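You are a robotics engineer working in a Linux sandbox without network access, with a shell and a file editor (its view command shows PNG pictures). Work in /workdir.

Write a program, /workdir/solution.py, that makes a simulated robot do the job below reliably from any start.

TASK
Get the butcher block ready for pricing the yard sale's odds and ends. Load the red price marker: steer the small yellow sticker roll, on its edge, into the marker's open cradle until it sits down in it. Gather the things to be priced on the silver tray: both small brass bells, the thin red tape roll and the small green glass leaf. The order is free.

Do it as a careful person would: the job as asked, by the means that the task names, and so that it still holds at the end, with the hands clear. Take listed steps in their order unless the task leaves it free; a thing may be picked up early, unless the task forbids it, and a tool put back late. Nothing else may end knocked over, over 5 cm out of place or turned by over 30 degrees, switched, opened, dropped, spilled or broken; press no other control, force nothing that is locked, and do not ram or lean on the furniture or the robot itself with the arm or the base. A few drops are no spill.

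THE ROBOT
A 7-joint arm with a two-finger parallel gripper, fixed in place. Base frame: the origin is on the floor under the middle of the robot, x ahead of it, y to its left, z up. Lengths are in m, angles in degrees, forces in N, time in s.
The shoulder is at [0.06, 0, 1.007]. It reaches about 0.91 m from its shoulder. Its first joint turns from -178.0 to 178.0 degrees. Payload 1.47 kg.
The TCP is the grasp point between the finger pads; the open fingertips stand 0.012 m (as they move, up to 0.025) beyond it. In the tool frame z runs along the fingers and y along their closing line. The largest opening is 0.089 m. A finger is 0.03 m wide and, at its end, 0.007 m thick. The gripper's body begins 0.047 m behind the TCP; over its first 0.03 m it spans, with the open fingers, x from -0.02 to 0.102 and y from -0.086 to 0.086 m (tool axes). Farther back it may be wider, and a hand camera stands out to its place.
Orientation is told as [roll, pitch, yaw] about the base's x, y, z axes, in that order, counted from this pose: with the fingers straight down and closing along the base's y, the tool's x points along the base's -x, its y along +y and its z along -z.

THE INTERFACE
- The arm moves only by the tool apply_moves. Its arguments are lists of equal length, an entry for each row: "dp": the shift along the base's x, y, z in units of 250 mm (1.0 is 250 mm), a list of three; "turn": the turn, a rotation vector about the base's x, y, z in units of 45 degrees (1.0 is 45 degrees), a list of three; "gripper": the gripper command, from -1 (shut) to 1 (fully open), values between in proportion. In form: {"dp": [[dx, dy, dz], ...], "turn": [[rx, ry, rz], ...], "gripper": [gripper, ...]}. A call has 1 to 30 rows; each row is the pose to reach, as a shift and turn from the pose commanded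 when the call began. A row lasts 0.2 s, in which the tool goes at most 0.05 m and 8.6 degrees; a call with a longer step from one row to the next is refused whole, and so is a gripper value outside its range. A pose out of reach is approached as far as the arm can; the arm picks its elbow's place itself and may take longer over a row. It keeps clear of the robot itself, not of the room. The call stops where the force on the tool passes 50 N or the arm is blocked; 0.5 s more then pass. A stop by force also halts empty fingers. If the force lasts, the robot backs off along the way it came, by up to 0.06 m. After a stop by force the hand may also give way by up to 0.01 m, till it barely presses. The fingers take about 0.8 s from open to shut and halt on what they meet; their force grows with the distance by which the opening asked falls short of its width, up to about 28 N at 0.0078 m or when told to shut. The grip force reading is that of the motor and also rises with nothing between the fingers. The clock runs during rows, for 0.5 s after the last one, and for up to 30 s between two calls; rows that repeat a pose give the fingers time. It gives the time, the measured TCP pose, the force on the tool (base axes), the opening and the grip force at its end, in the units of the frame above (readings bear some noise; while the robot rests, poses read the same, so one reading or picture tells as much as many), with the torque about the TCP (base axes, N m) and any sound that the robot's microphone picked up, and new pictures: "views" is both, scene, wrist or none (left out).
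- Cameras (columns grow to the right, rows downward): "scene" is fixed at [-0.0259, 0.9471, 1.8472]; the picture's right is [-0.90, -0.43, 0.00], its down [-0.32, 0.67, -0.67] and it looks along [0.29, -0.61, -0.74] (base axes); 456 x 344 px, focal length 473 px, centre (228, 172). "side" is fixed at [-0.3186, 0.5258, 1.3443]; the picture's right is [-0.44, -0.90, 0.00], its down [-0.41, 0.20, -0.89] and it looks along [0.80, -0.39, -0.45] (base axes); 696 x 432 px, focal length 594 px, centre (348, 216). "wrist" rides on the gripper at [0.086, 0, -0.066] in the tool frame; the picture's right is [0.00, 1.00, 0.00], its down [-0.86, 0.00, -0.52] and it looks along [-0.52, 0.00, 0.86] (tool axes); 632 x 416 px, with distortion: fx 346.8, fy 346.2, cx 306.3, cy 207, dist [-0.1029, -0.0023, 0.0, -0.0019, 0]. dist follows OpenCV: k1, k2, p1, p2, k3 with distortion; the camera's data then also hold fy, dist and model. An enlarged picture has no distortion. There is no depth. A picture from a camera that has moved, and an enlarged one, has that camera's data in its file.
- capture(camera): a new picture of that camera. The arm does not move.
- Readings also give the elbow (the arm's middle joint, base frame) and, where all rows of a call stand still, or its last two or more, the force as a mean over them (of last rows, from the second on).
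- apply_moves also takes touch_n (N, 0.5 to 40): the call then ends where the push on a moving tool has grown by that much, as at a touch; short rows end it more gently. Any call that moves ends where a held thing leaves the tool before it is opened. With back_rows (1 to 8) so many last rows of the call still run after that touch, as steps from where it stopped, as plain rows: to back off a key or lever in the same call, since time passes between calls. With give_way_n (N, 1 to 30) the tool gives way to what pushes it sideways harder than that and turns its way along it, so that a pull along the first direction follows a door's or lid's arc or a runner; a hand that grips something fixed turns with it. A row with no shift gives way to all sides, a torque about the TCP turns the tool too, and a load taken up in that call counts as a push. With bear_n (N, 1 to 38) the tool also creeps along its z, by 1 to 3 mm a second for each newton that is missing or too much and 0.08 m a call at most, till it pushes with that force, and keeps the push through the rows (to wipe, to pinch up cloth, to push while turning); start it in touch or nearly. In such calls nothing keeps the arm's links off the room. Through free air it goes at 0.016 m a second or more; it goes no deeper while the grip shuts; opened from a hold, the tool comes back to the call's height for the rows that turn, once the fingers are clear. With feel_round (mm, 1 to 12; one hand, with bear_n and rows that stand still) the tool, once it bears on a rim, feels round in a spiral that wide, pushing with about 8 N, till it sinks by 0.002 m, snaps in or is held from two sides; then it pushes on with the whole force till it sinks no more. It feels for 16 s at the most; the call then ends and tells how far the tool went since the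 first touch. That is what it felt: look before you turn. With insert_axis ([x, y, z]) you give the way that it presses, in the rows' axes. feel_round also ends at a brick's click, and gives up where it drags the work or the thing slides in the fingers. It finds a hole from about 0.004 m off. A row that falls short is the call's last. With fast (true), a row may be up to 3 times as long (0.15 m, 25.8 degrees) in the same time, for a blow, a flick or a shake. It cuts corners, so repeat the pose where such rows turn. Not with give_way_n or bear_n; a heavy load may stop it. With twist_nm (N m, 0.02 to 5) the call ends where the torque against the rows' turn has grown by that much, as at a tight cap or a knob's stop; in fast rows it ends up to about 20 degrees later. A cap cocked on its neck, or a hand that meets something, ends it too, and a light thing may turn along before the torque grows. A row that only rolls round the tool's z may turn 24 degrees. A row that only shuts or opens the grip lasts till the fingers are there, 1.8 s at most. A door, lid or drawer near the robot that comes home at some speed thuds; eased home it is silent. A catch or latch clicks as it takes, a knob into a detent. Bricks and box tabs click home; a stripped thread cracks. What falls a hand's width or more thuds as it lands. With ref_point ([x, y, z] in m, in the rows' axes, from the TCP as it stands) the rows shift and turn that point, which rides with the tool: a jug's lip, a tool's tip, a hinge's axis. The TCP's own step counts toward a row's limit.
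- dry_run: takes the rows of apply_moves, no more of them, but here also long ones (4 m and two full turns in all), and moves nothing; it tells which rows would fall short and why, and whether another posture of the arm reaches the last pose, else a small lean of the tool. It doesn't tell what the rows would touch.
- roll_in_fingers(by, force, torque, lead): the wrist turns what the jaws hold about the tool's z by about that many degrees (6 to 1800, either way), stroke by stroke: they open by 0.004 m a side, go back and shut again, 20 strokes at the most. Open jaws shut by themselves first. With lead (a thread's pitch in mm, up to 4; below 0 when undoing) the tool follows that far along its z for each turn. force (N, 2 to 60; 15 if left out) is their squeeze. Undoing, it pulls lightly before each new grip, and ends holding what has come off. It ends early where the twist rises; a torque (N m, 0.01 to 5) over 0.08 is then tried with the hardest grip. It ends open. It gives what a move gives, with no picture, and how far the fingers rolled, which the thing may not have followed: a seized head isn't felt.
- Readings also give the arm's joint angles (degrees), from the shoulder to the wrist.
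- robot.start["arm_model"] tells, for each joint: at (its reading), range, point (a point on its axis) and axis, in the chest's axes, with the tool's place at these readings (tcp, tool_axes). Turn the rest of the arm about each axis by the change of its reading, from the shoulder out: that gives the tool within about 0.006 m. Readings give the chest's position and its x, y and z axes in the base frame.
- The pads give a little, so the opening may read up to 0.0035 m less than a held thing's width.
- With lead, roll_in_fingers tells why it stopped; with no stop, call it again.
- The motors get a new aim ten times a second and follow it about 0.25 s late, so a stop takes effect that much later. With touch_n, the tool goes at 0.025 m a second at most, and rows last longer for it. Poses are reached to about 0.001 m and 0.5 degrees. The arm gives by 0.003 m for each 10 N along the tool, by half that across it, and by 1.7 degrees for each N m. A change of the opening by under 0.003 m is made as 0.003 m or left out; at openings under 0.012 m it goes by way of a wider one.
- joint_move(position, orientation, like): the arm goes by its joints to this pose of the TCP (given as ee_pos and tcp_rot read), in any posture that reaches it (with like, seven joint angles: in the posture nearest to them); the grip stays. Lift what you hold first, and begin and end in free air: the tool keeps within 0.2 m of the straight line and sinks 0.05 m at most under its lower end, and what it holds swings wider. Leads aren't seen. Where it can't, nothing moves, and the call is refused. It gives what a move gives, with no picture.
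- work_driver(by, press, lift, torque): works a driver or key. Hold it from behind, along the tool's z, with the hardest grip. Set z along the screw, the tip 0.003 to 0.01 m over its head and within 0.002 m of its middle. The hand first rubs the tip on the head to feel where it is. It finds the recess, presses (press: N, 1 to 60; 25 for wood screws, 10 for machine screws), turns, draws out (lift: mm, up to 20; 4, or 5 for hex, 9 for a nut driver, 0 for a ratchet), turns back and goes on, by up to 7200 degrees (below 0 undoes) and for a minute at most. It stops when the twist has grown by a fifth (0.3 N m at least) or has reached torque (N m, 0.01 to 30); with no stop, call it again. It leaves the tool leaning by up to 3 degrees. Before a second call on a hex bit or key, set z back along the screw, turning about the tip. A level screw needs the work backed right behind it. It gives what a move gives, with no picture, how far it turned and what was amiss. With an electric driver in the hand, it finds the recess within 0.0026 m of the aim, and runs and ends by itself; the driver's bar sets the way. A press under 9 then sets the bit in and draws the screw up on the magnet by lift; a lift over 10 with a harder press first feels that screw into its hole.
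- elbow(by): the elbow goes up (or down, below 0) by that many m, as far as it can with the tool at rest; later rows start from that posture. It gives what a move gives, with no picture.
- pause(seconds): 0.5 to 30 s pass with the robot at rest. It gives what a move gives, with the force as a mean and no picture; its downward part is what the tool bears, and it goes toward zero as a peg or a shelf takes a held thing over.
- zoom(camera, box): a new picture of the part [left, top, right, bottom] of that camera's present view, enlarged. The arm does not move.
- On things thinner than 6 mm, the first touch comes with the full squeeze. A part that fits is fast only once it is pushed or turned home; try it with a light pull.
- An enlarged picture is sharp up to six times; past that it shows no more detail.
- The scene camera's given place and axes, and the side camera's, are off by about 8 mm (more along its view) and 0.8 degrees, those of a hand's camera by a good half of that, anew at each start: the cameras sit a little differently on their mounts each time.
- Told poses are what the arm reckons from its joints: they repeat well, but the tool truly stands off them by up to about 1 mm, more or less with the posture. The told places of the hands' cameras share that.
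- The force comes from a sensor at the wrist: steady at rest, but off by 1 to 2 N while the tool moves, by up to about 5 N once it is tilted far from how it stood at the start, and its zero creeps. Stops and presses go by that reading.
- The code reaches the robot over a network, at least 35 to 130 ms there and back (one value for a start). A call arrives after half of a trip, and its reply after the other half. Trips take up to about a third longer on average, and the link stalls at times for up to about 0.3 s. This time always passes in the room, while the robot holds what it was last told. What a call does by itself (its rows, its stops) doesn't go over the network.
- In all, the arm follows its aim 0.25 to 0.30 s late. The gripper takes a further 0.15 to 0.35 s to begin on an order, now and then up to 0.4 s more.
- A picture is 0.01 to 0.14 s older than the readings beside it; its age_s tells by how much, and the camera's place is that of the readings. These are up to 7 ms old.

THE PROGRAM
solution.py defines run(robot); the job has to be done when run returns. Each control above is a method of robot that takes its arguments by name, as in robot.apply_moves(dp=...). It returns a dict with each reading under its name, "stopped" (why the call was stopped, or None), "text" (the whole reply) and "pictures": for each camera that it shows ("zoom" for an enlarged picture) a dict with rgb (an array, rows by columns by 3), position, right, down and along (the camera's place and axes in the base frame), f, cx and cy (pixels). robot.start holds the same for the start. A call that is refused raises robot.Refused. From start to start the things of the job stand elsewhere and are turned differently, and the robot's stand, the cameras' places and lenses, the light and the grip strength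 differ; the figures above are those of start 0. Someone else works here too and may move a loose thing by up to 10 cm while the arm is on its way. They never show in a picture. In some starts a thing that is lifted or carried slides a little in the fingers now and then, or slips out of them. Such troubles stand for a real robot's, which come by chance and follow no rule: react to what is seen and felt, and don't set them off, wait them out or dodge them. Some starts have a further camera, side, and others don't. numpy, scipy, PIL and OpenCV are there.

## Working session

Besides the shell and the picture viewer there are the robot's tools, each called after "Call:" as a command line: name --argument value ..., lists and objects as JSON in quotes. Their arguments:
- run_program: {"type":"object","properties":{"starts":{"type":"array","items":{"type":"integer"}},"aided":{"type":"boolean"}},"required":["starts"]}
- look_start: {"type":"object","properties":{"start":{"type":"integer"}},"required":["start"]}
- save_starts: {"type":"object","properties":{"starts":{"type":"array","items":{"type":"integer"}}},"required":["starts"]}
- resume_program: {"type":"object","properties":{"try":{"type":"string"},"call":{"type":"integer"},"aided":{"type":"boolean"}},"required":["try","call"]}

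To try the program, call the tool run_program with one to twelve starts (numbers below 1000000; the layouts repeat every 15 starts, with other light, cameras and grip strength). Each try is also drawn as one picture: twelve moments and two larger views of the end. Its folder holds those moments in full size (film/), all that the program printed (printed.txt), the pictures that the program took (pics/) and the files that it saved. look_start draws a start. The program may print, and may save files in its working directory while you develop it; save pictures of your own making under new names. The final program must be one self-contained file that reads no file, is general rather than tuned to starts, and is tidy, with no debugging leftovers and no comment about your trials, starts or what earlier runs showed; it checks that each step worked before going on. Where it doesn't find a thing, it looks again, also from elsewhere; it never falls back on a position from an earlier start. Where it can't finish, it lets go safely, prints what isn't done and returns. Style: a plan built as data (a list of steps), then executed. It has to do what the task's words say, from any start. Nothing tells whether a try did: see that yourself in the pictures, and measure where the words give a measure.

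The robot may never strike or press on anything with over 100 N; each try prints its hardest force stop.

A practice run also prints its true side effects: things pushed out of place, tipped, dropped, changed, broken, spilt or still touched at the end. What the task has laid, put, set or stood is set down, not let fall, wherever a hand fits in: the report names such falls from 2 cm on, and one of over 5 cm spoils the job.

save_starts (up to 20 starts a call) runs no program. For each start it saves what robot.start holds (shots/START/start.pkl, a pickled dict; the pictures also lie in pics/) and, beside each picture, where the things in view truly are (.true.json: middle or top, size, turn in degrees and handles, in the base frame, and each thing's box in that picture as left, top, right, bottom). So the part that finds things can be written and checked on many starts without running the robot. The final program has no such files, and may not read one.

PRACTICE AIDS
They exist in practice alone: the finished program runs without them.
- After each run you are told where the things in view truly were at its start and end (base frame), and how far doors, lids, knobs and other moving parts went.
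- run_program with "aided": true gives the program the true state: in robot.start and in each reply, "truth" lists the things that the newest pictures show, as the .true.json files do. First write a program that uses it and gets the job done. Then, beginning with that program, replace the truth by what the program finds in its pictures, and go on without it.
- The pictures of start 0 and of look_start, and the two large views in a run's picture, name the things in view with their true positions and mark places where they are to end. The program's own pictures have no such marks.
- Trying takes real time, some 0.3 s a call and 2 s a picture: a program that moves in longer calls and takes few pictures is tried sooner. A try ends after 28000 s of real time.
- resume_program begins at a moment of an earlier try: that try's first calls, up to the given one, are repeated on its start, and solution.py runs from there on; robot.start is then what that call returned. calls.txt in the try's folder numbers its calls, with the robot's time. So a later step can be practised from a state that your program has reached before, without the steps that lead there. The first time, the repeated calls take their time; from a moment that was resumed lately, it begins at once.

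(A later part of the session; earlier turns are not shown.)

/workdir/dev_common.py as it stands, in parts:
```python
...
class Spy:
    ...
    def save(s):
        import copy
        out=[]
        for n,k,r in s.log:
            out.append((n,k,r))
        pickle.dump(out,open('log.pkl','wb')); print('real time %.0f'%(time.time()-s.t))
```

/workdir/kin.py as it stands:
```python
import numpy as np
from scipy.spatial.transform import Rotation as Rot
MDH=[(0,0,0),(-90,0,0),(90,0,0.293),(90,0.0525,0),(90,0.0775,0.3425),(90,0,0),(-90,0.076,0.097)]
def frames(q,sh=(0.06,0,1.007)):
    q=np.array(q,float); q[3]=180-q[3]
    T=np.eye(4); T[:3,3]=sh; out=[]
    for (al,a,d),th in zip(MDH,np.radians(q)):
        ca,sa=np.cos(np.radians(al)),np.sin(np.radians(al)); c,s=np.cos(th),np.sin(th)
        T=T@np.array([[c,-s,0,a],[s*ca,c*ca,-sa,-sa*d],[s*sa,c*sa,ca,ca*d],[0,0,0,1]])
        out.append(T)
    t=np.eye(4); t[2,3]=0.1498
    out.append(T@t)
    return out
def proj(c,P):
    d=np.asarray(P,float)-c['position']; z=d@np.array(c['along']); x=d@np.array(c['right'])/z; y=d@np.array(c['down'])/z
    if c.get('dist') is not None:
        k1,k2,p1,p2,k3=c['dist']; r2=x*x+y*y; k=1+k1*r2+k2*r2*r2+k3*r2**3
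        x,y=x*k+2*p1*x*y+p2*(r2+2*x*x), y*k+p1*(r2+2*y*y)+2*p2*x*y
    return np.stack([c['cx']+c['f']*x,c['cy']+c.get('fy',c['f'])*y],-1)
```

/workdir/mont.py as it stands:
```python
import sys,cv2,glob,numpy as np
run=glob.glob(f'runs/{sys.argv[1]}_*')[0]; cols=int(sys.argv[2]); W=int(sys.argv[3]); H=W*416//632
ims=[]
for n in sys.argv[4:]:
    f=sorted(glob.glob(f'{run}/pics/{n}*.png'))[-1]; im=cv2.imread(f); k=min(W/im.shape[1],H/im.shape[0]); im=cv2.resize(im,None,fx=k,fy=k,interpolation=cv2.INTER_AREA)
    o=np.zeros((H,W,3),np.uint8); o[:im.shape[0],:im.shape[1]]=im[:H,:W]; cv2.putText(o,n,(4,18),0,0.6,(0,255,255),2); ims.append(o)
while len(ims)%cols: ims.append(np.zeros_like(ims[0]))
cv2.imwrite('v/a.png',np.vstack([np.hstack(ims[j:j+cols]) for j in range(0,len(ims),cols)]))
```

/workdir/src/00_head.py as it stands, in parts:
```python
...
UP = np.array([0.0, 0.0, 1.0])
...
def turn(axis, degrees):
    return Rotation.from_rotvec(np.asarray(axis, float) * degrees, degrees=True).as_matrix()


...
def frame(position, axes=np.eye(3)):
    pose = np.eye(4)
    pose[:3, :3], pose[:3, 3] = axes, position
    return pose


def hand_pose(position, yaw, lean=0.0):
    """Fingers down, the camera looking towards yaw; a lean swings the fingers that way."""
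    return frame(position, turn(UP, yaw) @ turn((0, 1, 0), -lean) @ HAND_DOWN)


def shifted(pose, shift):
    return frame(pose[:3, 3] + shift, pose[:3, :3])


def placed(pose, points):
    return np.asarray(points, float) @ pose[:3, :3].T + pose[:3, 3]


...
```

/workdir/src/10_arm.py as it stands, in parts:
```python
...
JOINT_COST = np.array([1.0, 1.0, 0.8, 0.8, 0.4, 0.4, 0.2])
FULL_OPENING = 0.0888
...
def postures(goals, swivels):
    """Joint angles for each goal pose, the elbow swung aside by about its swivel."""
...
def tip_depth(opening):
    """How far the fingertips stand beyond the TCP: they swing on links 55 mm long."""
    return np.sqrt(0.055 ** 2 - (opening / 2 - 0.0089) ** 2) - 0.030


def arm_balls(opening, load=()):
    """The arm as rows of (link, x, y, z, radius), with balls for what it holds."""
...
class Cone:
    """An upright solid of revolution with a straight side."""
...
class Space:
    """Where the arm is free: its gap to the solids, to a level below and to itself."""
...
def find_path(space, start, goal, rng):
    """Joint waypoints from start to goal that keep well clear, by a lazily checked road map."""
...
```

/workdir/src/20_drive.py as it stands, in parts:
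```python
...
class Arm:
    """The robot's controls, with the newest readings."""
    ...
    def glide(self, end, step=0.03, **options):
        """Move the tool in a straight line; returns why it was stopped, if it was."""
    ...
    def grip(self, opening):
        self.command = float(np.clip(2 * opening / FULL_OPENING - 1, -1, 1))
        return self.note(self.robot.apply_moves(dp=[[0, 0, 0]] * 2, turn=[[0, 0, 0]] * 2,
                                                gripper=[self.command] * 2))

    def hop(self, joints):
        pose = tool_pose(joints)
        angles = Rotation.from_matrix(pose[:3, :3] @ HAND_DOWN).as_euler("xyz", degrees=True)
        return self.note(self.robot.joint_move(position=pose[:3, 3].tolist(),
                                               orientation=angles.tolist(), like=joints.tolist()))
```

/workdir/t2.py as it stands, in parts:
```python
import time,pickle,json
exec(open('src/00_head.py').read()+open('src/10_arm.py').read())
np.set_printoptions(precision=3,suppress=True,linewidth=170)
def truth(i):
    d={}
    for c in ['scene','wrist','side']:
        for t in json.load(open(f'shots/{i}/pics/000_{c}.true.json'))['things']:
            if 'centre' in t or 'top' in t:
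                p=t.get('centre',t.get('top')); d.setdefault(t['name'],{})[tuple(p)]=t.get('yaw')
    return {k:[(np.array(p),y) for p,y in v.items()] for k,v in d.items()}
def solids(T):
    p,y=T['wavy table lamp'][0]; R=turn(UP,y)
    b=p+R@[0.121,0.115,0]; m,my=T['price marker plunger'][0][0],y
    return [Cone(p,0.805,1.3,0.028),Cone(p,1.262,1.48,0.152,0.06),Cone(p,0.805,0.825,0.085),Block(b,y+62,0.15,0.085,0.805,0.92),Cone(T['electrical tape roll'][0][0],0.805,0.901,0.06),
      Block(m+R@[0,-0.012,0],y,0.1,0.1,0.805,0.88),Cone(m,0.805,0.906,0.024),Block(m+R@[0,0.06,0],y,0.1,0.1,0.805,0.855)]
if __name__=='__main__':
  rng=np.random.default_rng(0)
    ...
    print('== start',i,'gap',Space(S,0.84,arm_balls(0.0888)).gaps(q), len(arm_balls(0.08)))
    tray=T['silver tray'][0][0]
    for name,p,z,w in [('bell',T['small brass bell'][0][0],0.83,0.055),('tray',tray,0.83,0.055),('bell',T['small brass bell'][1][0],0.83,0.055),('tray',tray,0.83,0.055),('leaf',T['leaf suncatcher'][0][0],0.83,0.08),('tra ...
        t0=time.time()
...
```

View /workdir/v/b.png

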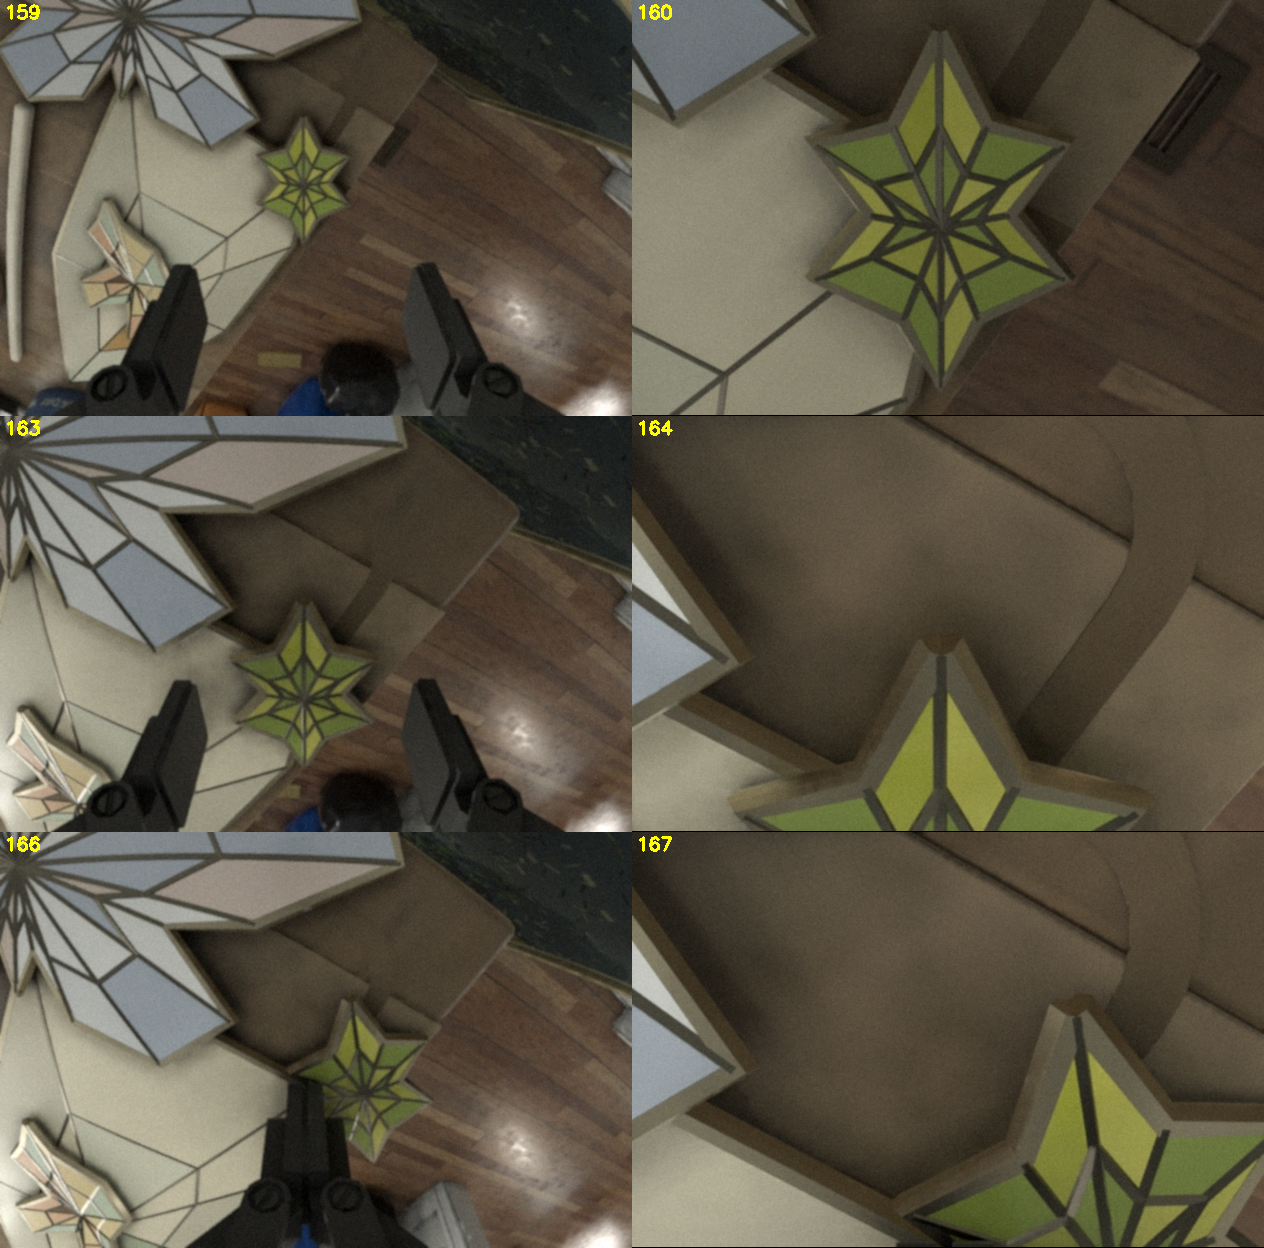

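View /workdir/v/a.png

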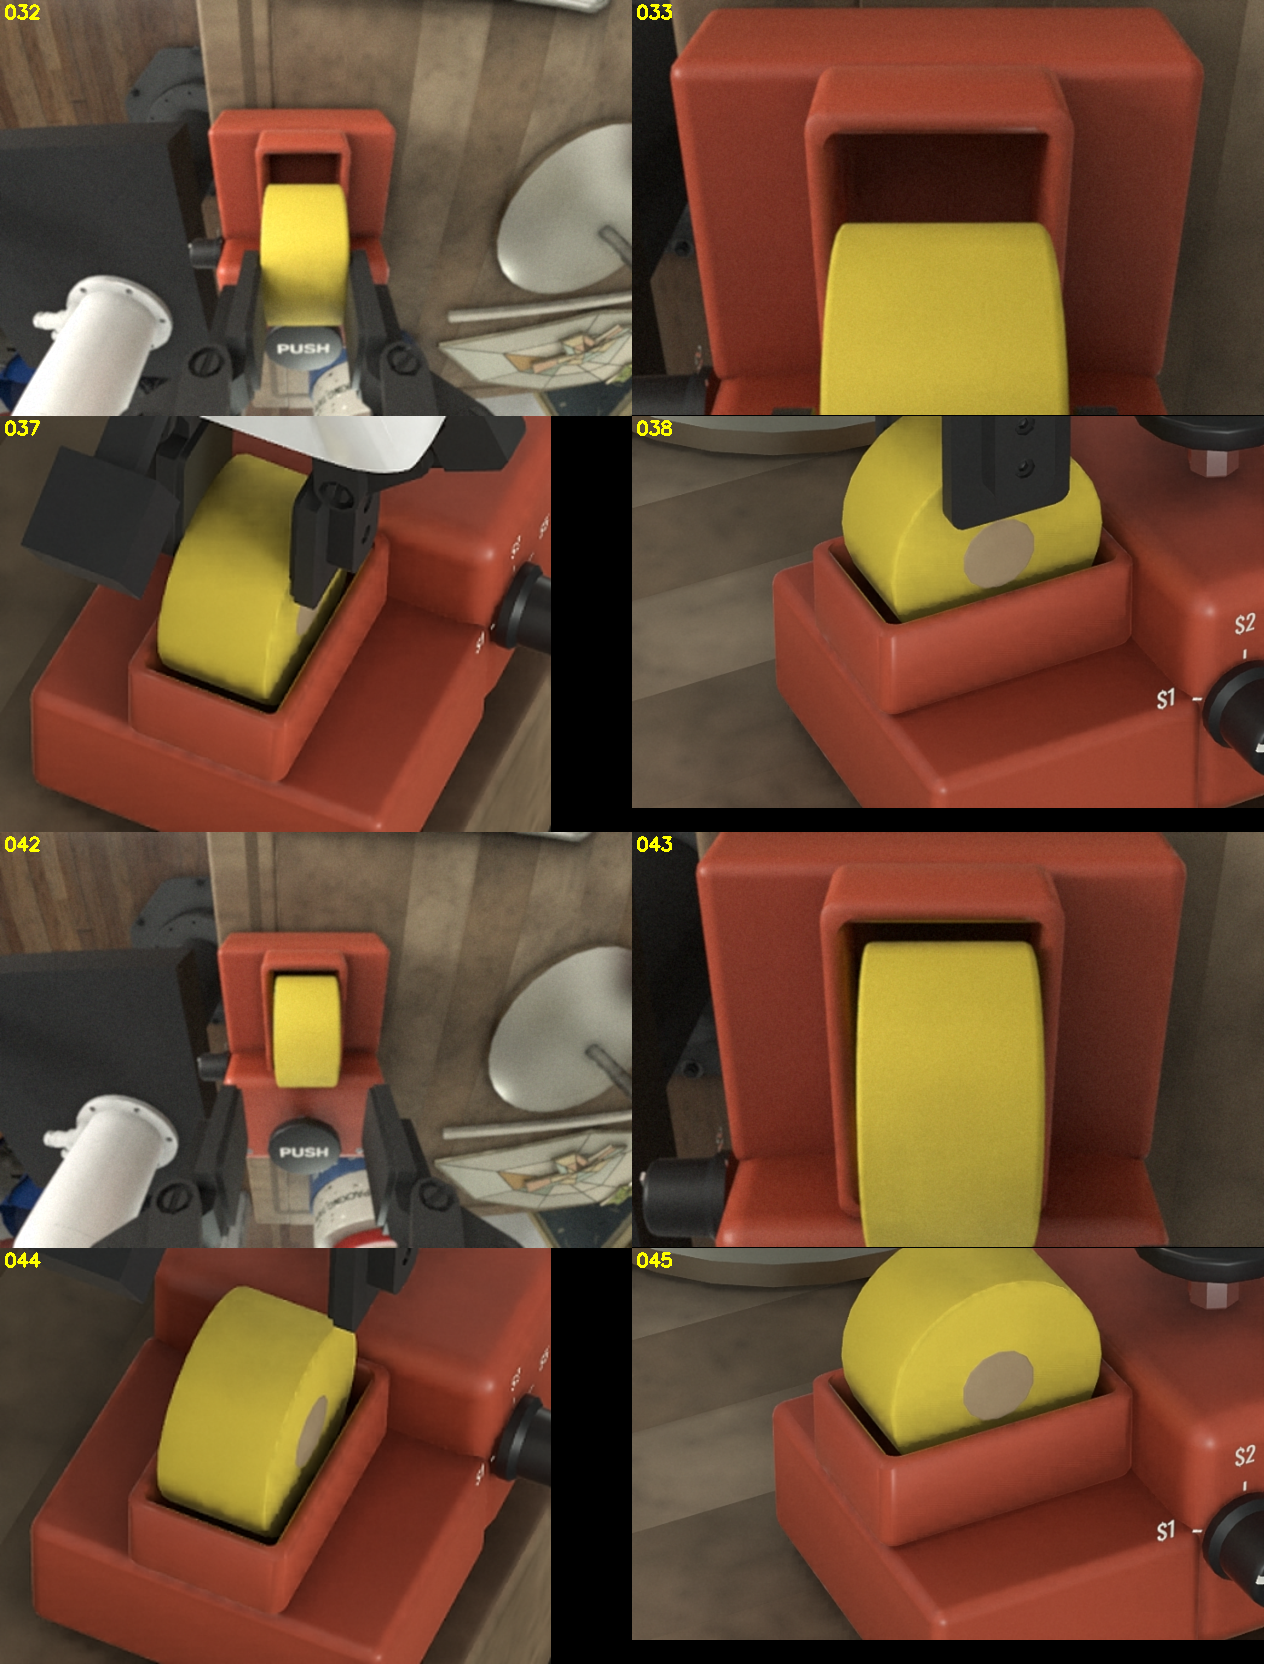

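```bash
cd /workdir && cat > ortho.py <<'E'
import pickle,numpy as np,cv2,sys
from kin import proj
def views(run):
    import glob
    L=pickle.load(open(glob.glob(f'runs/{run}_*')[0]+'/log.pkl','rb')); out={}
    import json,os
    for f in sorted(glob.glob(glob.glob(f'runs/{run}_*')[0]+'/pics/*.png')):
        c=json.load(open(f[:-4]+'.json')); c['rgb']=cv2.imread(f); out[os.path.basename(f)[:-4]]=c
    return out
def ortho(c,p,yaw,z,half,res=0.0002):
    n=int(half/res); g=np.arange(-n,n)*res; X,Y=np.meshgrid(g,-g); a=np.radians(yaw)
    P=np.stack([p[0]+X*np.cos(a)-Y*np.sin(a),p[1]+X*np.sin(a)+Y*np.cos(a),0*X+z],-1)
    uv=proj(c,P).astype(np.float32)-0.5
    o=cv2.remap(c['rgb'],uv[...,0],uv[...,1],cv2.INTER_CUBIC); o=np.clip(o*1.5,0,255).astype(np.uint8)
    for k in range(-int(half/0.01),int(half/0.01)+1):
        for l in range(-int(half/0.01),int(half/0.01)+1):
            cv2.circle(o,(n+int(k*0.01/res),n+int(l*0.01/res)),1+(k==0 and l==0)*2,(255,255,0),-1)
    return o
if __name__=='__main__':
    V=views('005'); print({k:v for k,v in V['160_zoom'].items() if k!='rgb'})
    cv2.imwrite('v/a.png',np.hstack([ortho(V['160_zoom'],[0.725,-0.065],30,0.815,0.06),ortho(V['169_wrist'],[0.725,-0.065],30,0.810,0.06)]))
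E
python3 ortho.py; python3 - <<'E'
import sys; sys.argv=['x']
exec(open('/workdir/t2.py').read().split("if __name__")[0].replace("open('src","open('/workdir/src").replace("f'shots","f'/workdir/shots"))
for i in range(15):
    T=truth(i); s=pickle.load(open(f'/workdir/shots/{i}/start.pkl','rb'))
    f=lambda k:' '.join('%.3f,%.3f/%d'%(p[0],p[1],y or 0) for p,y in T.get(k,[]))
    print(i,'lamp',f('wavy table lamp'),'bell',f('small brass bell'),'tray',f('silver tray'),'leaf',f('leaf suncatcher'),'tcp',s['ee_pos'],s['tcp_rot'][2])
E
```

```text
{'position': [0.8003, -0.0218, 0.9804], 'right': [0.5023, -0.8646, -0.0046], 'down': [-0.7397, -0.4325, 0.5157], 'along': [-0.4478, -0.2556, -0.8568], 'f': 976.9, 'cx': 315.9, 'cy': 285.7, 'age_s': 0.12}
0 lamp 0.528,0.176/0 bell 0.514,0.438/42 0.650,0.115/14 tray 0.360,0.410/0 leaf 0.725,-0.065/30 tcp [0.3918, 0.0043, 1.0655] 0.0
1 lamp 0.528,0.176/0 bell 0.533,0.381/164 0.650,0.115/14 tray 0.360,0.410/0 leaf 0.725,-0.065/30 tcp [0.2908, 0.1346, 1.1012] 0.0
2 lamp 0.528,0.126/0 bell 0.697,0.421/-140 0.650,0.065/14 tray 0.360,0.360/0 leaf 0.725,-0.115/30 tcp [0.3501, 0.1748, 1.0669] 0.1
3 lamp 0.578,0.226/0 bell 0.569,0.458/115 0.700,0.165/14 tray 0.382,0.487/5 leaf 0.775,-0.015/30 tcp [0.4519, -0.0437, 1.0747] 0.0
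4 lamp 0.528,0.226/0 bell 0.534,0.452/6 0.650,0.165/14 tray 0.360,0.460/0 leaf 0.725,-0.015/30 tcp [0.2463, 0.4229, 1.1616] 0.0
5 lamp 0.528,0.176/0 bell 0.666,0.437/-88 0.650,0.115/14 tray 0.360,0.410/0 leaf 0.725,-0.065/30 tcp [0.391, -0.0291, 1.1405] -0.1
6 lamp 0.476,-0.128/-90 bell 0.746,-0.341/121 0.415,-0.250/-76 tray 0.710,0.040/-90 leaf 0.235,-0.325/-60 tcp [0.2651, -0.1791, 1.0815] -0.1
7 lamp 0.528,0.176/0 bell 0.550,0.471/-44 0.650,0.115/14 tray 0.360,0.410/0 leaf 0.725,-0.065/30 tcp [0.2951, 0.1243, 1.085] -0.2
8 lamp 0.528,0.126/0 bell 0.585,0.431/55 0.650,0.065/14 tray 0.360,0.360/0 leaf 0.725,-0.115/30 tcp [0.3072, 0.0908, 1.0927] 0.1
9 lamp 0.528,0.176/0 bell 0.653,0.425/33 0.650,0.115/14 tray 0.360,0.410/0 leaf 0.725,-0.065/30 tcp [0.2014, 0.3588, 1.1669] -0.1
10 lamp 0.528,0.126/0 bell 0.588,0.415/-156 0.650,0.065/14 tray 0.397,0.384/-7 leaf 0.725,-0.115/30 tcp [0.3157, 0.0552, 1.1751] 0.0
11 lamp 0.578,0.126/0 bell 0.641,0.414/30 0.700,0.065/14 tray 0.410,0.360/0 leaf 0.775,-0.115/30 tcp [0.3433, 0.1887, 1.1559] 0.0
12 lamp 0.528,0.126/0 bell 0.531,0.358/96 0.650,0.065/14 tray 0.360,0.360/0 leaf 0.725,-0.115/30 tcp [0.3067, 0.0918, 1.0936] 0.1
13 lamp 0.578,0.176/0 bell 0.563,0.441/-51 0.700,0.115/14 tray 0.410,0.410/0 leaf 0.775,-0.065/30 tcp [0.4385, -0.1466, 1.1564] -0.1
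14 lamp 0.578,0.176/0 bell 0.723,0.444/106 0.700,0.115/14 tray 0.465,0.446/-178 leaf 0.775,-0.065/30 tcp [0.446, -0.0991, 1.1128] 0.0
```

View /workdir/v/a.png

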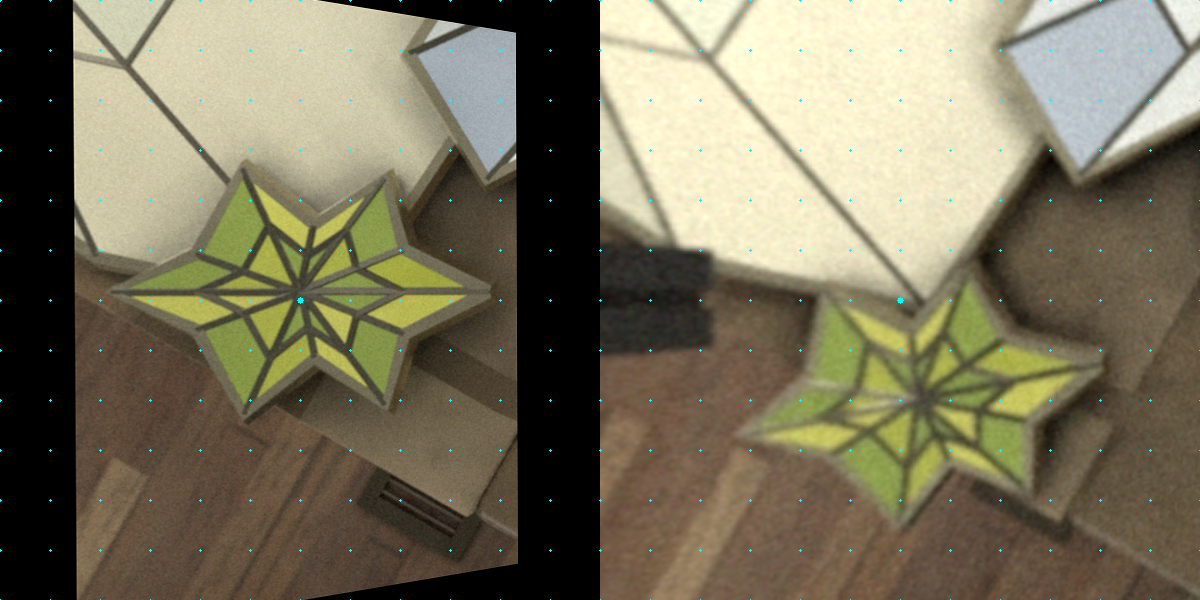

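```bash
cd /workdir && cat > dev2.py <<'E'
def work(robot):
    arm=Arm(robot); rng=np.random.default_rng(0)
    leaf=np.array([0.725,-0.065,0.81]); L=frame(leaf,turn(UP,30))
    def zoom_at(cam,p,size):
        c=robot.start['pictures'].get(cam) or robot.capture(camera=cam)['pictures'][cam]; d=np.array(p)-c['position']; z=d@c['along']; u=c['cx']+c['f']*(d@c['right'])/z; v=c['cy']+c['f']*(d@c['down'])/z; h=size*c['f']/z
        try: robot.zoom(camera=cam,box=[int(max(0,u-1.4*h)),int(max(0,v-h)),int(u+1.4*h),int(v+h)])
        except robot.Refused: pass
    def pic(): robot.zoom(camera='wrist',box=[306-160,275-105,306+160,275+105])
    if robot.start['t']<1:
        p=np.array([0.528,0.176,0])
        S=[Cone(p,0.805,1.3,0.028),Cone(p,1.262,1.48,0.152,0.06),Cone(p,0.805,0.825,0.085)]
        arm.glide(shifted(arm.pose,[-0.03,-0.08,0])); arm.grip(0.064)
        H=hand_pose([0.725,-0.065,0.90],210)
        J,ok=postures([H],np.array([-30.]))
        sp=Space(S,0.86,arm_balls(arm.opening)); path=find_path(sp,arm.joints,J[0],rng)
        for w in path:
            a=arm.joints.copy(); n=1+int(np.linalg.norm((w-a)*JOINT_COST)/40)
            for k in range(n): arm.hop(a+(w-a)*(k+1)/n)
        arm.glide(H); robot.capture(camera='wrist')
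    arm.command=2*0.064/FULL_OPENING-1
    G=hand_pose(placed(L,[0.0035,0.001,tip_depth(0.064)]),210)
    arm.glide(shifted(G,[0,0,0.008]),touch_n=3)
    arm.glide(shifted(G,[0,0,-0.006]),step=0.001,touch_n=2); print('touch tips at',arm.pose[2,3]-tip_depth(arm.opening)); pic(); zoom_at('side',leaf,0.05)
    arm.grip(0); pic(); zoom_at('side',leaf,0.05)
    arm.glide(shifted(arm.pose,[0,0,0.015]),step=0.005); pic(); zoom_at('side',leaf,0.05)
E
cat > build.sh <<'E'
cat src/00_head.py src/10_arm.py src/20_drive.py dev_common.py $1 > solution.py
E
sh build.sh dev2.py
```

```text
(no output)
```

Call:
run_program --starts '[0]' --aided true

```text
start 0: the program crashed; ended at 0 s after 0 calls; force stops 0; side effects: none; picture: runs/006_start0/film.png
truly, at the start (base frame, m): price sticker roll middle [0.39, 0.26, 0.833], turned 0.0 degrees; price marker cradle top [0.28, 0.229, 0.854], turned 0.0 degrees; electrical tape roll middle [0.347, 0.001, 0.895], turned 0.0 degrees; silver tray middle [0.36, 0.41, 0.811], turned 0.0 degrees; small brass bell middle [0.514, 0.438, 0.819], turned 42.0 degrees; small brass bell middle [0.65, 0.115, 0.819], turned 14.0 degrees; leaf suncatcher middle [0.725, -0.065, 0.812], turned 30.0 degrees; packing tape roll middle [0.345, 0.006, 0.865], turned 40.0 degrees; wavy table lamp middle [0.528, 0.176, 1.14], turned 0.0 degrees; masking tape roll middle [0.343, 0.004, 0.823], turned 0.0 degrees; price marker plunger middle [0.28, 0.16, 0.901], slid to -0.0 (shut 0.0, open 0.014); price marker middle [0.28, 0.172, 0.842], turned 0.0 degrees; hanging rod middle [0.55, 0.078, 0.809], turned 3.0 degrees; bird suncatcher middle [0.597, 0.007, 0.812], turned 20.0 degrees; price dial middle [0.22, 0.18, 0.847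], turned to 0.0 degrees (shut 0.0, open 140.0); stained glass panel middle [0.575, -0.008, 0.807], turned -4.0 degrees
truly, at the end (base frame, m): price sticker roll middle [0.39, 0.26, 0.833], turned 0.0 degrees; price marker cradle top [0.28, 0.229, 0.854], turned 0.0 degrees; electrical tape roll middle [0.347, 0.001, 0.895], turned 0.0 degrees; silver tray middle [0.36, 0.41, 0.811], turned 0.0 degrees; small brass bell middle [0.514, 0.438, 0.819], turned 42.0 degrees; small brass bell middle [0.65, 0.115, 0.819], turned 14.0 degrees; leaf suncatcher middle [0.725, -0.065, 0.812], turned 30.0 degrees; packing tape roll middle [0.345, 0.006, 0.865], turned 40.0 degrees; wavy table lamp middle [0.528, 0.176, 1.14], turned 0.0 degrees; masking tape roll middle [0.343, 0.004, 0.823], turned 0.0 degrees; price marker plunger middle [0.28, 0.16, 0.901], slid to -0.0 (shut 0.0, open 0.014); price marker middle [0.28, 0.172, 0.842], turned 0.0 degrees; hanging rod middle [0.55, 0.078, 0.809], turned 3.0 degrees; bird suncatcher middle [0.597, 0.007, 0.812], turned 20.0 degrees; price dial middle [0.22, 0.18, 0.847], turned to 0.0 degrees (shut 0.0, open 140.0); stained glass panel middle [0.575, -0.008, 0.807], turned -4.0 degrees
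truly, parts that move: price marker plunger slides from 0 (shut) to 14 (open) mm: -0 at the start, -0 to -0 on the way, -0 at the end; price dial turns from 0 (shut) to 140 (open) degrees: 0 at the start, 0 to 0 on the way, 0 at the end
Traceback (most recent call last):
KeyError: 'run'
```

```bash
cd /workdir && cat >> dev_common.py <<'E'
def run(robot):
    spy=Spy(robot)
    try: work(spy)
    finally: spy.save()
E
sh build.sh dev2.py; grep -n "^def run" solution.py
```

```text
380:def run(robot):
```

Call:
run_program --starts '[0]' --aided true

```text
start 0: the program ran to its end; ended at 24 s after 20 calls; force stops 0; side effects: suncatcher leaf is still touched; picture: runs/007_start0/film.png
truly, at the start (base frame, m): price sticker roll middle [0.39, 0.26, 0.833], turned 0.0 degrees; price marker cradle top [0.28, 0.229, 0.854], turned 0.0 degrees; electrical tape roll middle [0.347, 0.001, 0.895], turned 0.0 degrees; silver tray middle [0.36, 0.41, 0.811], turned 0.0 degrees; small brass bell middle [0.514, 0.438, 0.819], turned 42.0 degrees; small brass bell middle [0.65, 0.115, 0.819], turned 14.0 degrees; leaf suncatcher middle [0.725, -0.065, 0.812], turned 30.0 degrees; packing tape roll middle [0.345, 0.006, 0.865], turned 40.0 degrees; wavy table lamp middle [0.528, 0.176, 1.14], turned 0.0 degrees; masking tape roll middle [0.343, 0.004, 0.823], turned 0.0 degrees; price marker plunger middle [0.28, 0.16, 0.901], slid to -0.0 (shut 0.0, open 0.014); price marker middle [0.28, 0.172, 0.842], turned 0.0 degrees; hanging rod middle [0.55, 0.078, 0.809], turned 3.0 degrees; bird suncatcher middle [0.597, 0.007, 0.812], turned 20.0 degrees; price dial middle [0.22, 0.18, 0.847], turned to 0.0 degrees (shut 0.0, open 140.0); stained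 glass panel middle [0.575, -0.008, 0.807], turned -4.0 degrees
truly, at the end (base frame, m): price sticker roll middle [0.39, 0.26, 0.833], turned 0.0 degrees; price marker cradle top [0.28, 0.229, 0.854], turned 0.0 degrees; electrical tape roll middle [0.347, 0.001, 0.895], turned 0.0 degrees; silver tray middle [0.36, 0.41, 0.811], turned 0.0 degrees; small brass bell middle [0.514, 0.438, 0.819], turned 42.0 degrees; small brass bell middle [0.65, 0.115, 0.819], turned 14.0 degrees; leaf suncatcher middle [0.721, -0.067, 0.824], turned 29.0 degrees; butterfly suncatcher middle [0.763, 0.05, 0.811], turned 12.0 degrees; stained glass panel middle [0.575, -0.008, 0.807], turned -4.0 degrees; bird suncatcher middle [0.597, 0.007, 0.812], turned 20.0 degrees; hanging rod middle [0.55, 0.078, 0.809], turned 3.0 degrees; clock box middle [0.649, 0.291, 0.862], turned 62.0 degrees; butcher block table middle [0.52, 0.207, 0.402], turned 0.0 degrees; packing tape roll middle [0.345, 0.006, 0.865], turned 40.0 degrees; masking tape roll middle [0.343, 0.004, 0.823], turned 0.0 degrees; wavy table lamp middle [0.528, 0.176, 1.14], turned 0.0 degrees
truly, parts that move: price marker plunger slides from 0 (shut) to 14 (open) mm: -0 at the start, -0 to -0 on the way, -0 at the end; price dial turns from 0 (shut) to 140 (open) degrees: 0 at the start, 0 to 0 on the way, 0 at the end
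   #1 apply t1.3 [0.3616, -0.0763, 1.0658] [0.0, 0.0, 0.0] F [0.3, 0.1, -0.3] w 0.0888 0.0 [73, -68, -45, 126, -43, 108, -144]   
   #2 apply t2.9 [0.3617, -0.0762, 1.0658] [0.0, 0.0, 0.0] F [0.4, 0.4, -0.4] w 0.064 0.1 [73, -68, -45, 126, -43, 108, -144]   mean force: [0.5, 0.32, -0.32]
   #3 joint t4.5 [0.3528, -0.1538, 1.1613] [-0.2, 2.4, -39.7] F [0.5, 0.4, -0.7] w 0.064 0.0 [47, -42, -43, 105, -27, 108, -137] dev 2.0  
   #4 joint t5.9 [0.3764, -0.203, 1.2308] [0.0, 0.6, -74.4] F [0.1, 0.2, -0.3] w 0.064 0.1 [23, -16, -42, 84, -11, 109, -127] dev 1.1  
   #5 joint t7.4 [0.4538, -0.1602, 1.2516] [0.2, -9.5, -101.5] F [0.4, 0.3, -0.5] w 0.064 0.1 [12, -1, -28, 70, -10, 109, -98] dev 5.2  
   #6 joint t8.8 [0.5347, -0.1373, 1.2171] [3.1, -10.3, -127.4] F [0.5, 0.7, -0.7] w 0.064 0.0 [-5, 15, -7, 57, -10, 110, -68] dev 0.7  
   #7 joint t10.3 [0.5966, -0.1475, 1.1589] [0.0, -4.3, -153.8] F [0.6, 0.9, -1.0] w 0.064 0.0 [-19, 29, 10, 44, -8, 110, -39] dev 2.2  
   #8 joint t11.8 [0.7252, -0.0651, 0.8995] [-0.1, -0.4, -149.9] F [0.2, 0.3, -0.6] w 0.064 0.0 [-22, 49, 30, 62, -23, 75, -25] dev 3.6  
   #9 apply t12.7 [0.7253, -0.065, 0.9005] [0.0, 0.5, -149.9] F [0.6, 0.5, -0.2] w 0.064 0.1 [-23, 48, 31, 64, -23, 74, -25]   
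   #11 apply t16.0 [0.7267, -0.0623, 0.8373] [-0.1, 0.0, -149.9] F [-0.1, 0.5, -0.5] w 0.064 0.1 [-23, 51, 29, 68, -24, 67, -24]   
   #12 apply t19.1 [0.7271, -0.0622, 0.8287] [-0.1, 0.0, -150.4] F [0.0, 0.6, 0.2] w 0.064 0.6 [-23, 52, 28, 68, -24, 66, -23]  stopped in row 12: the force on the tool changed by as much as was asked; the commanded pose now lies on the row's line, as far along as the tool got stopped in row 12: the force on the tool changed by as much as was asked; the commanded pose now lies on the row's line, as far along as the tool got
touch tips at 0.808786174260031
   #15 apply t21.6 [0.728, -0.0614, 0.8322] [0.2, 0.1, -150.3] F [0.3, 1.8, 3.9] w 0.048 27.8 [-22, 52, 28, 68, -24, 66, -23]   mean force: [-0.11, 1.6, 3.07]
   #18 apply t23.3 [0.7272, -0.0619, 0.8437] [0.4, 0.0, -150.3] F [0.2, 0.6, -0.8] w 0.048 27.8 [-22, 51, 28, 68, -24, 67, -23]   
real time 83
```

```bash
cd /workdir && ls runs/007_start0/pics | grep png | tr '\n' ' '; python3 mont.py 007 2 632 013 014 016 017 019 020; cat runs/007_start0/calls.txt | head -30
```

```text
000_scene.png 000_side.png 000_wrist.png 012_wrist.png 016_zoom.png 017_zoom.png 019_zoom.png 020_zoom.png 022_zoom.png 023_zoom.png 1 1.3 s apply_moves
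2 2.9 s apply_moves
3 4.5 s joint_move
4 5.9 s joint_move
5 7.4 s joint_move
6 8.8 s joint_move
7 10.3 s joint_move
8 11.8 s joint_move
9 12.7 s apply_moves
10 12.8 s capture
11 16.0 s apply_moves
12 19.1 s apply_moves
13 19.2 s zoom
14 19.3 s zoom
15 21.6 s apply_moves
16 21.7 s zoom
17 21.8 s zoom
18 23.3 s apply_moves
19 23.4 s zoom
20 23.5 s zoomTraceback (most recent call last):
  File "/workdir/mont.py", line 5, in <module>
    f=sorted(glob.glob(f'{run}/pics/{n}*.png'))[-1]; im=cv2.imread(f); k=min(W/im.shape[1],H/im.shape[0]); im=cv2.resize(im,None,fx=k,fy=k,interpolation=cv2.INTER_AREA)
      ~~~~~~~~~~~~~~~~~~~~~~~~~~~~~~~~~~~~~~~~~^^^^
IndexError: list index out of range
```

View /workdir/v/a.png

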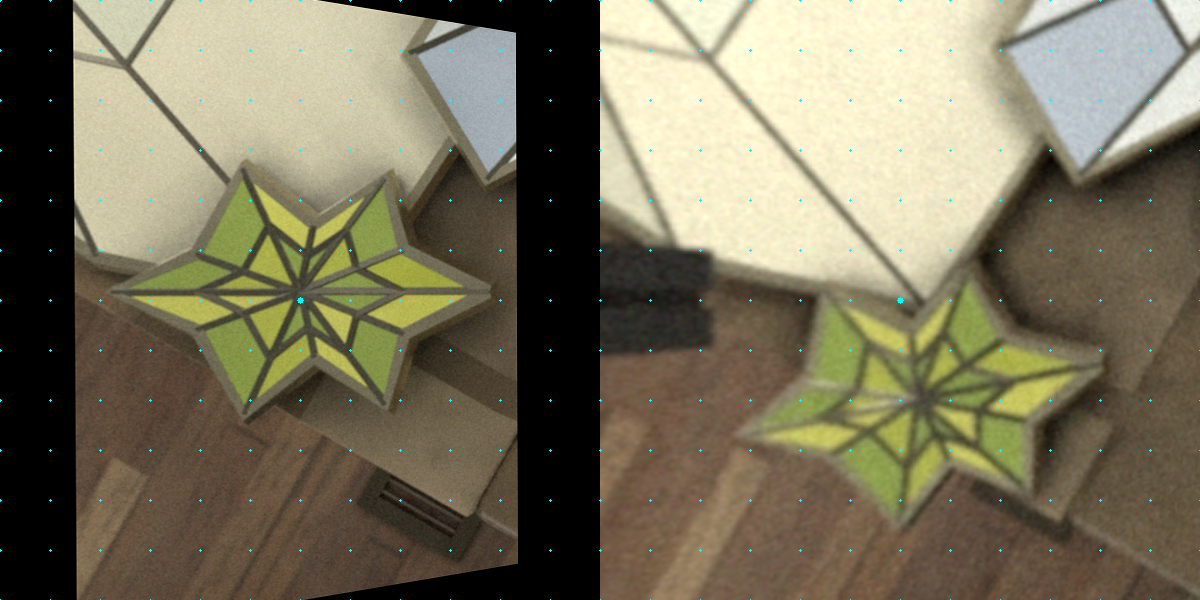

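```bash
cd /workdir && python3 mont.py 007 2 560 016 017 019 020 022 023
```

```text
(no output)
```

View /workdir/v/a.png

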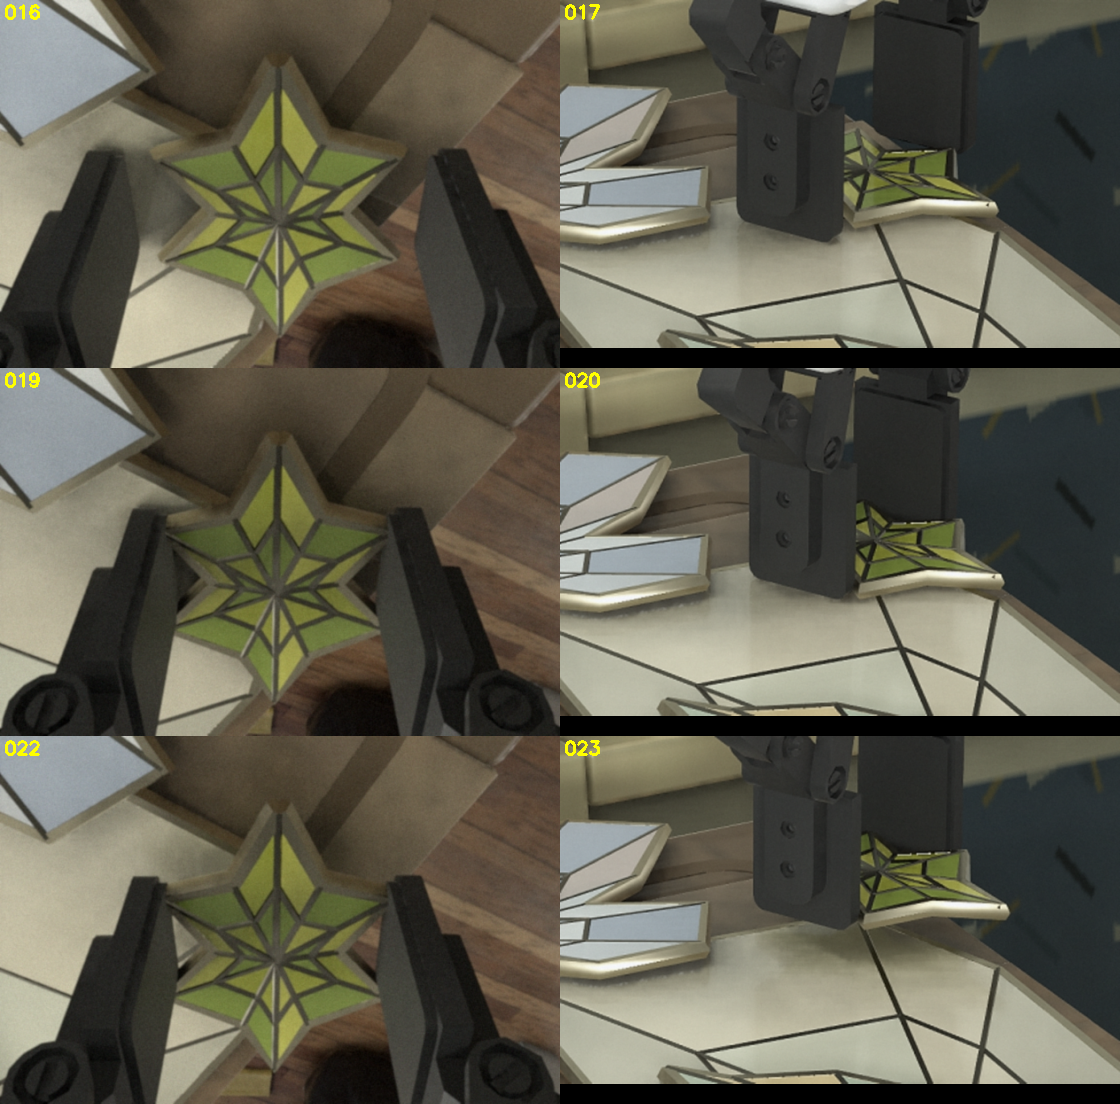

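```bash
cd /workdir && sed -i 's/G=hand_pose(placed(L,\[0.0035,0.001,tip_depth(0.064)\]),210)/G=hand_pose(placed(L,[0.000,-0.003,tip_depth(0.064)]),215)/' dev2.py && sh build.sh dev2.py && python3 -c "
import pickle
L=pickle.load(open('runs/007_start0/log.pkl','rb'))
for i in (11,12,15,18): print(L[i][2]['force'],L[i][2]['ft_torque'])
print(L[15][2].keys())
"
```

```text
[-0.1, 0.5, -0.5] [-0.06, -0.02, -0.01]
[0.0, 0.6, 0.2] [-0.02, 0.1, 0.01]
[0.3, 1.8, 3.9] [0.08, 0.24, -0.03]
[0.2, 0.6, -0.8] [-0.09, 0.03, -0.01]
dict_keys(['stopped', 'text', 't', 'ee_pos', 'tcp_rot', 'force', 'mean force', 'ft_torque', 'opening', 'grasp_force', 'joint angles', 'elbow', "joints allow a turn about the tool's z of", 'chest position', 'chest axes', 'truth', 'pictures'])
```

Call:
resume_program --try "007_start0" --call 9 --aided true

```text
start 0: the program ran to its end; ended at 23 s after 13 calls; force stops 0; side effects: suncatcher leaf is still touched; picture: runs/008_start0/film.png
truly, at the start (base frame, m): price sticker roll middle [0.39, 0.26, 0.833], turned 0.0 degrees; price marker cradle top [0.28, 0.229, 0.854], turned 0.0 degrees; electrical tape roll middle [0.347, 0.001, 0.895], turned 0.0 degrees; silver tray middle [0.36, 0.41, 0.811], turned 0.0 degrees; small brass bell middle [0.514, 0.438, 0.819], turned 42.0 degrees; small brass bell middle [0.65, 0.115, 0.819], turned 14.0 degrees; leaf suncatcher middle [0.725, -0.065, 0.812], turned 30.0 degrees; packing tape roll middle [0.345, 0.006, 0.865], turned 40.0 degrees; wavy table lamp middle [0.528, 0.176, 1.14], turned 0.0 degrees; masking tape roll middle [0.343, 0.004, 0.823], turned 0.0 degrees; price marker plunger middle [0.28, 0.16, 0.901], slid to -0.0 (shut 0.0, open 0.014); price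 marker middle [0.28, 0.172, 0.842], turned 0.0 degrees; hanging rod middle [0.55, 0.078, 0.809], turned 3.0 degrees; bird suncatcher middle [0.597, 0.007, 0.812], turned 20.0 degrees; price dial middle [0.22, 0.18, 0.847], turned to 0.0 degrees (shut 0.0, open 140.0); stained glass panel middle [0.575, -0.008, 0.807], turned -4.0 degrees
truly, at the end (base frame, m): price sticker roll middle [0.39, 0.26, 0.833], turned 0.0 degrees; price marker cradle top [0.28, 0.229, 0.854], turned 0.0 degrees; electrical tape roll middle [0.347, 0.001, 0.895], turned 0.0 degrees; silver tray middle [0.36, 0.41, 0.811], turned 0.0 degrees; small brass bell middle [0.514, 0.438, 0.819], turned 42.0 degrees; small brass bell middle [0.65, 0.115, 0.819], turned 14.0 degrees; leaf suncatcher middle [0.728, -0.068, 0.825], turned 32.0 degrees; butterfly suncatcher middle [0.763, 0.05, 0.811], turned 12.0 degrees; stained glass panel middle [0.575, -0.008, 0.807], turned -4.0 degrees; bird suncatcher middle [0.597, 0.007, 0.812], turned 20.0 degrees; hanging rod middle [0.55, 0.078, 0.809], turned 3.0 degrees; clock box middle [0.649, 0.291, 0.862], turned 62.0 degrees; butcher block table middle [0.52, 0.207, 0.402], turned 0.0 degrees; packing tape roll middle [0.345, 0.006, 0.865], turned 40.0 degrees; masking tape roll middle [0.343, 0.004, 0.823], turned 0.0 degrees; wavy table lamp middle [0.528, 0.176, 1.14], turned 0.0 degrees
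truly, parts that move: price marker plunger slides from 0 (shut) to 14 (open) mm: -0 at the start, -0 to -0 on the way, -0 at the end; price dial turns from 0 (shut) to 140 (open) degrees: 0 at the start, 0 to 0 on the way, 0 at the end
   #1 apply t15.9 [0.7256, -0.0682, 0.8377] [0.4, 0.0, -145.2] F [-0.2, 0.5, -0.4] w 0.064 0.0 [-24, 51, 30, 68, -25, 66, -28]   
   #2 apply t19.1 [0.7267, -0.0671, 0.8285] [-0.2, 0.0, -145.2] F [0.2, 0.8, 0.2] w 0.064 0.3 [-24, 52, 29, 68, -25, 66, -29]  stopped in row 13: the force on the tool changed by as much as was asked; the commanded pose now lies on the row's line, as far along as the tool got stopped in row 13: the force on the tool changed by as much as was asked; the commanded pose now lies on the row's line, as far along as the tool got
touch tips at 0.808586174260031
   #6 apply t21.1 [0.7268, -0.0671, 0.8315] [-0.4, 0.2, -145.2] F [0.6, 1.6, 3.3] w 0.052 27.5 [-24, 52, 30, 67, -25, 66, -29]   mean force: [0.1, 1.4, 2.37]
   #10 apply t23.0 [0.7266, -0.067, 0.8441] [-0.4, 0.1, -145.2] F [-0.1, 0.5, -0.9] w 0.052 27.6 [-24, 51, 30, 67, -24, 68, -29]   
real time 53
```

```bash
cd /workdir && df -h . | tail -1 && cat > ba.py <<'E'
import pickle,numpy as np,cv2,sys,itertools
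from scipy.spatial.transform import Rotation as Rot
from scipy.optimize import least_squares
np.set_printoptions(precision=4,suppress=True,linewidth=170)
def wrist_views(log):
    return [r['pictures']['wrist'] for n,k,r in log if r.get('pictures') and 'wrist' in r['pictures']]
def ba(V,verbose=True,maxpairs=150):
    sift=cv2.SIFT_create(1500,contrastThreshold=0.02); F=[]
    for c in V:
        kp,d=sift.detectAndCompute(cv2.cvtColor(c['rgb'],cv2.COLOR_RGB2GRAY),None)
        K=np.array([[c['f'],0,c['cx']-0.5],[0,c['fy'],c['cy']-0.5],[0,0,1]])
        x=cv2.undistortPoints(np.array([k.pt for k in kp])[:,None]-0.25,K,np.array(c['dist']))[:,0]
        F.append((np.c_[x,np.ones(len(x))],d))
    R=[np.array([c['right'],c['down'],c['along']]).T for c in V]; P=[np.array(c['position']) for c in V]
    M=[]
    for i,j in itertools.combinations(range(len(V)),2):
        if np.linalg.norm(P[i]-P[j])<0.03: continue
        m=[a for a,b in cv2.BFMatcher().knnMatch(F[i][1],F[j][1],k=2) if a.distance<0.75*b.distance]
        if len(m)<8: continue
        a=F[i][0][[k.queryIdx for k in m]]; b=F[j][0][[k.trainIdx for k in m]]; ok=np.linalg.norm(a-b,axis=1)>0.02
        M.append((i,j,a[ok],b[ok]))
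    def res(x,M):
        D=Rot.from_rotvec(x[3:]).as_matrix(); out=[]
        for i,j,a,b in M:
            A=a@(R[i]@D).T; B=b@(R[j]@D).T; t=P[j]+R[j]@x[:3]-P[i]-R[i]@x[:3]
            na=np.cross(t,A); nb=np.cross(t,B)
            out.append(347*(na*B).sum(1)/np.sqrt((na**2).sum(1)+(nb**2).sum(1)))
        return out
    M=[(i,j,a[abs(r)<12],b[abs(r)<12]) for (i,j,a,b),r in zip(M,res(np.zeros(6),M)) if (abs(r)<12).sum()>8]
    x=np.zeros(6)
    for sc in (3,1,0.5):
        s=least_squares(lambda x:np.concatenate(res(x,M)),x,loss='cauchy',f_scale=sc,x_scale=0.001); x=s.x
    if verbose: print(len(V),'views',len(M),'pairs',len(s.fun),'median',np.median(abs(s.fun)),'shift mm',x[:3]*1000,'turn deg',np.degrees(x[3:]))
    return x
if __name__=='__main__':
    allv=[]
    for run in ['002','003','004','005']:
        V=wrist_views(pickle.load(open(f'runs/{run}_start0/log.pkl','rb'))) if run=='005' else None
        if V is None:
            L=pickle.load(open(f'runs/{run}_start0/log.pkl','rb'))
            V=[]
            for e in L:
                r=e[-1] if isinstance(e,(tuple,list)) else e
                if isinstance(r,dict) and r.get('pictures') and 'wrist' in r['pictures']: V.append(r['pictures']['wrist'])
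        print(run,len(V)); allv+=V
        if len(V)>3: ba(V)
    x=ba(allv); pickle.dump(x,open('handeye0.pkl','wb'))
E
time python3 ba.py
```

```text
/dev/vda        252G  1.7G   80G   3% /
002 9
9 views 21 pairs 993 median 0.6343936598745057 shift mm [  -0.6366 -194.4295  308.7847] turn deg [-0.2354  0.3554  0.1876]
003 0
004 0
005 23
23 views 51 pairs 1335 median 0.6913876310577294 shift mm [-0.2737 -2.8463 -6.3764] turn deg [0.0497 0.4301 0.2526]
32 views 107 pairs 3227 median 0.67067100867197 shift mm [-0.6468 -2.3173 -6.5788] turn deg [0.0729 0.4656 0.2784]
real	0m19.347s
user	0m30.452s
sys	0m1.689s
```

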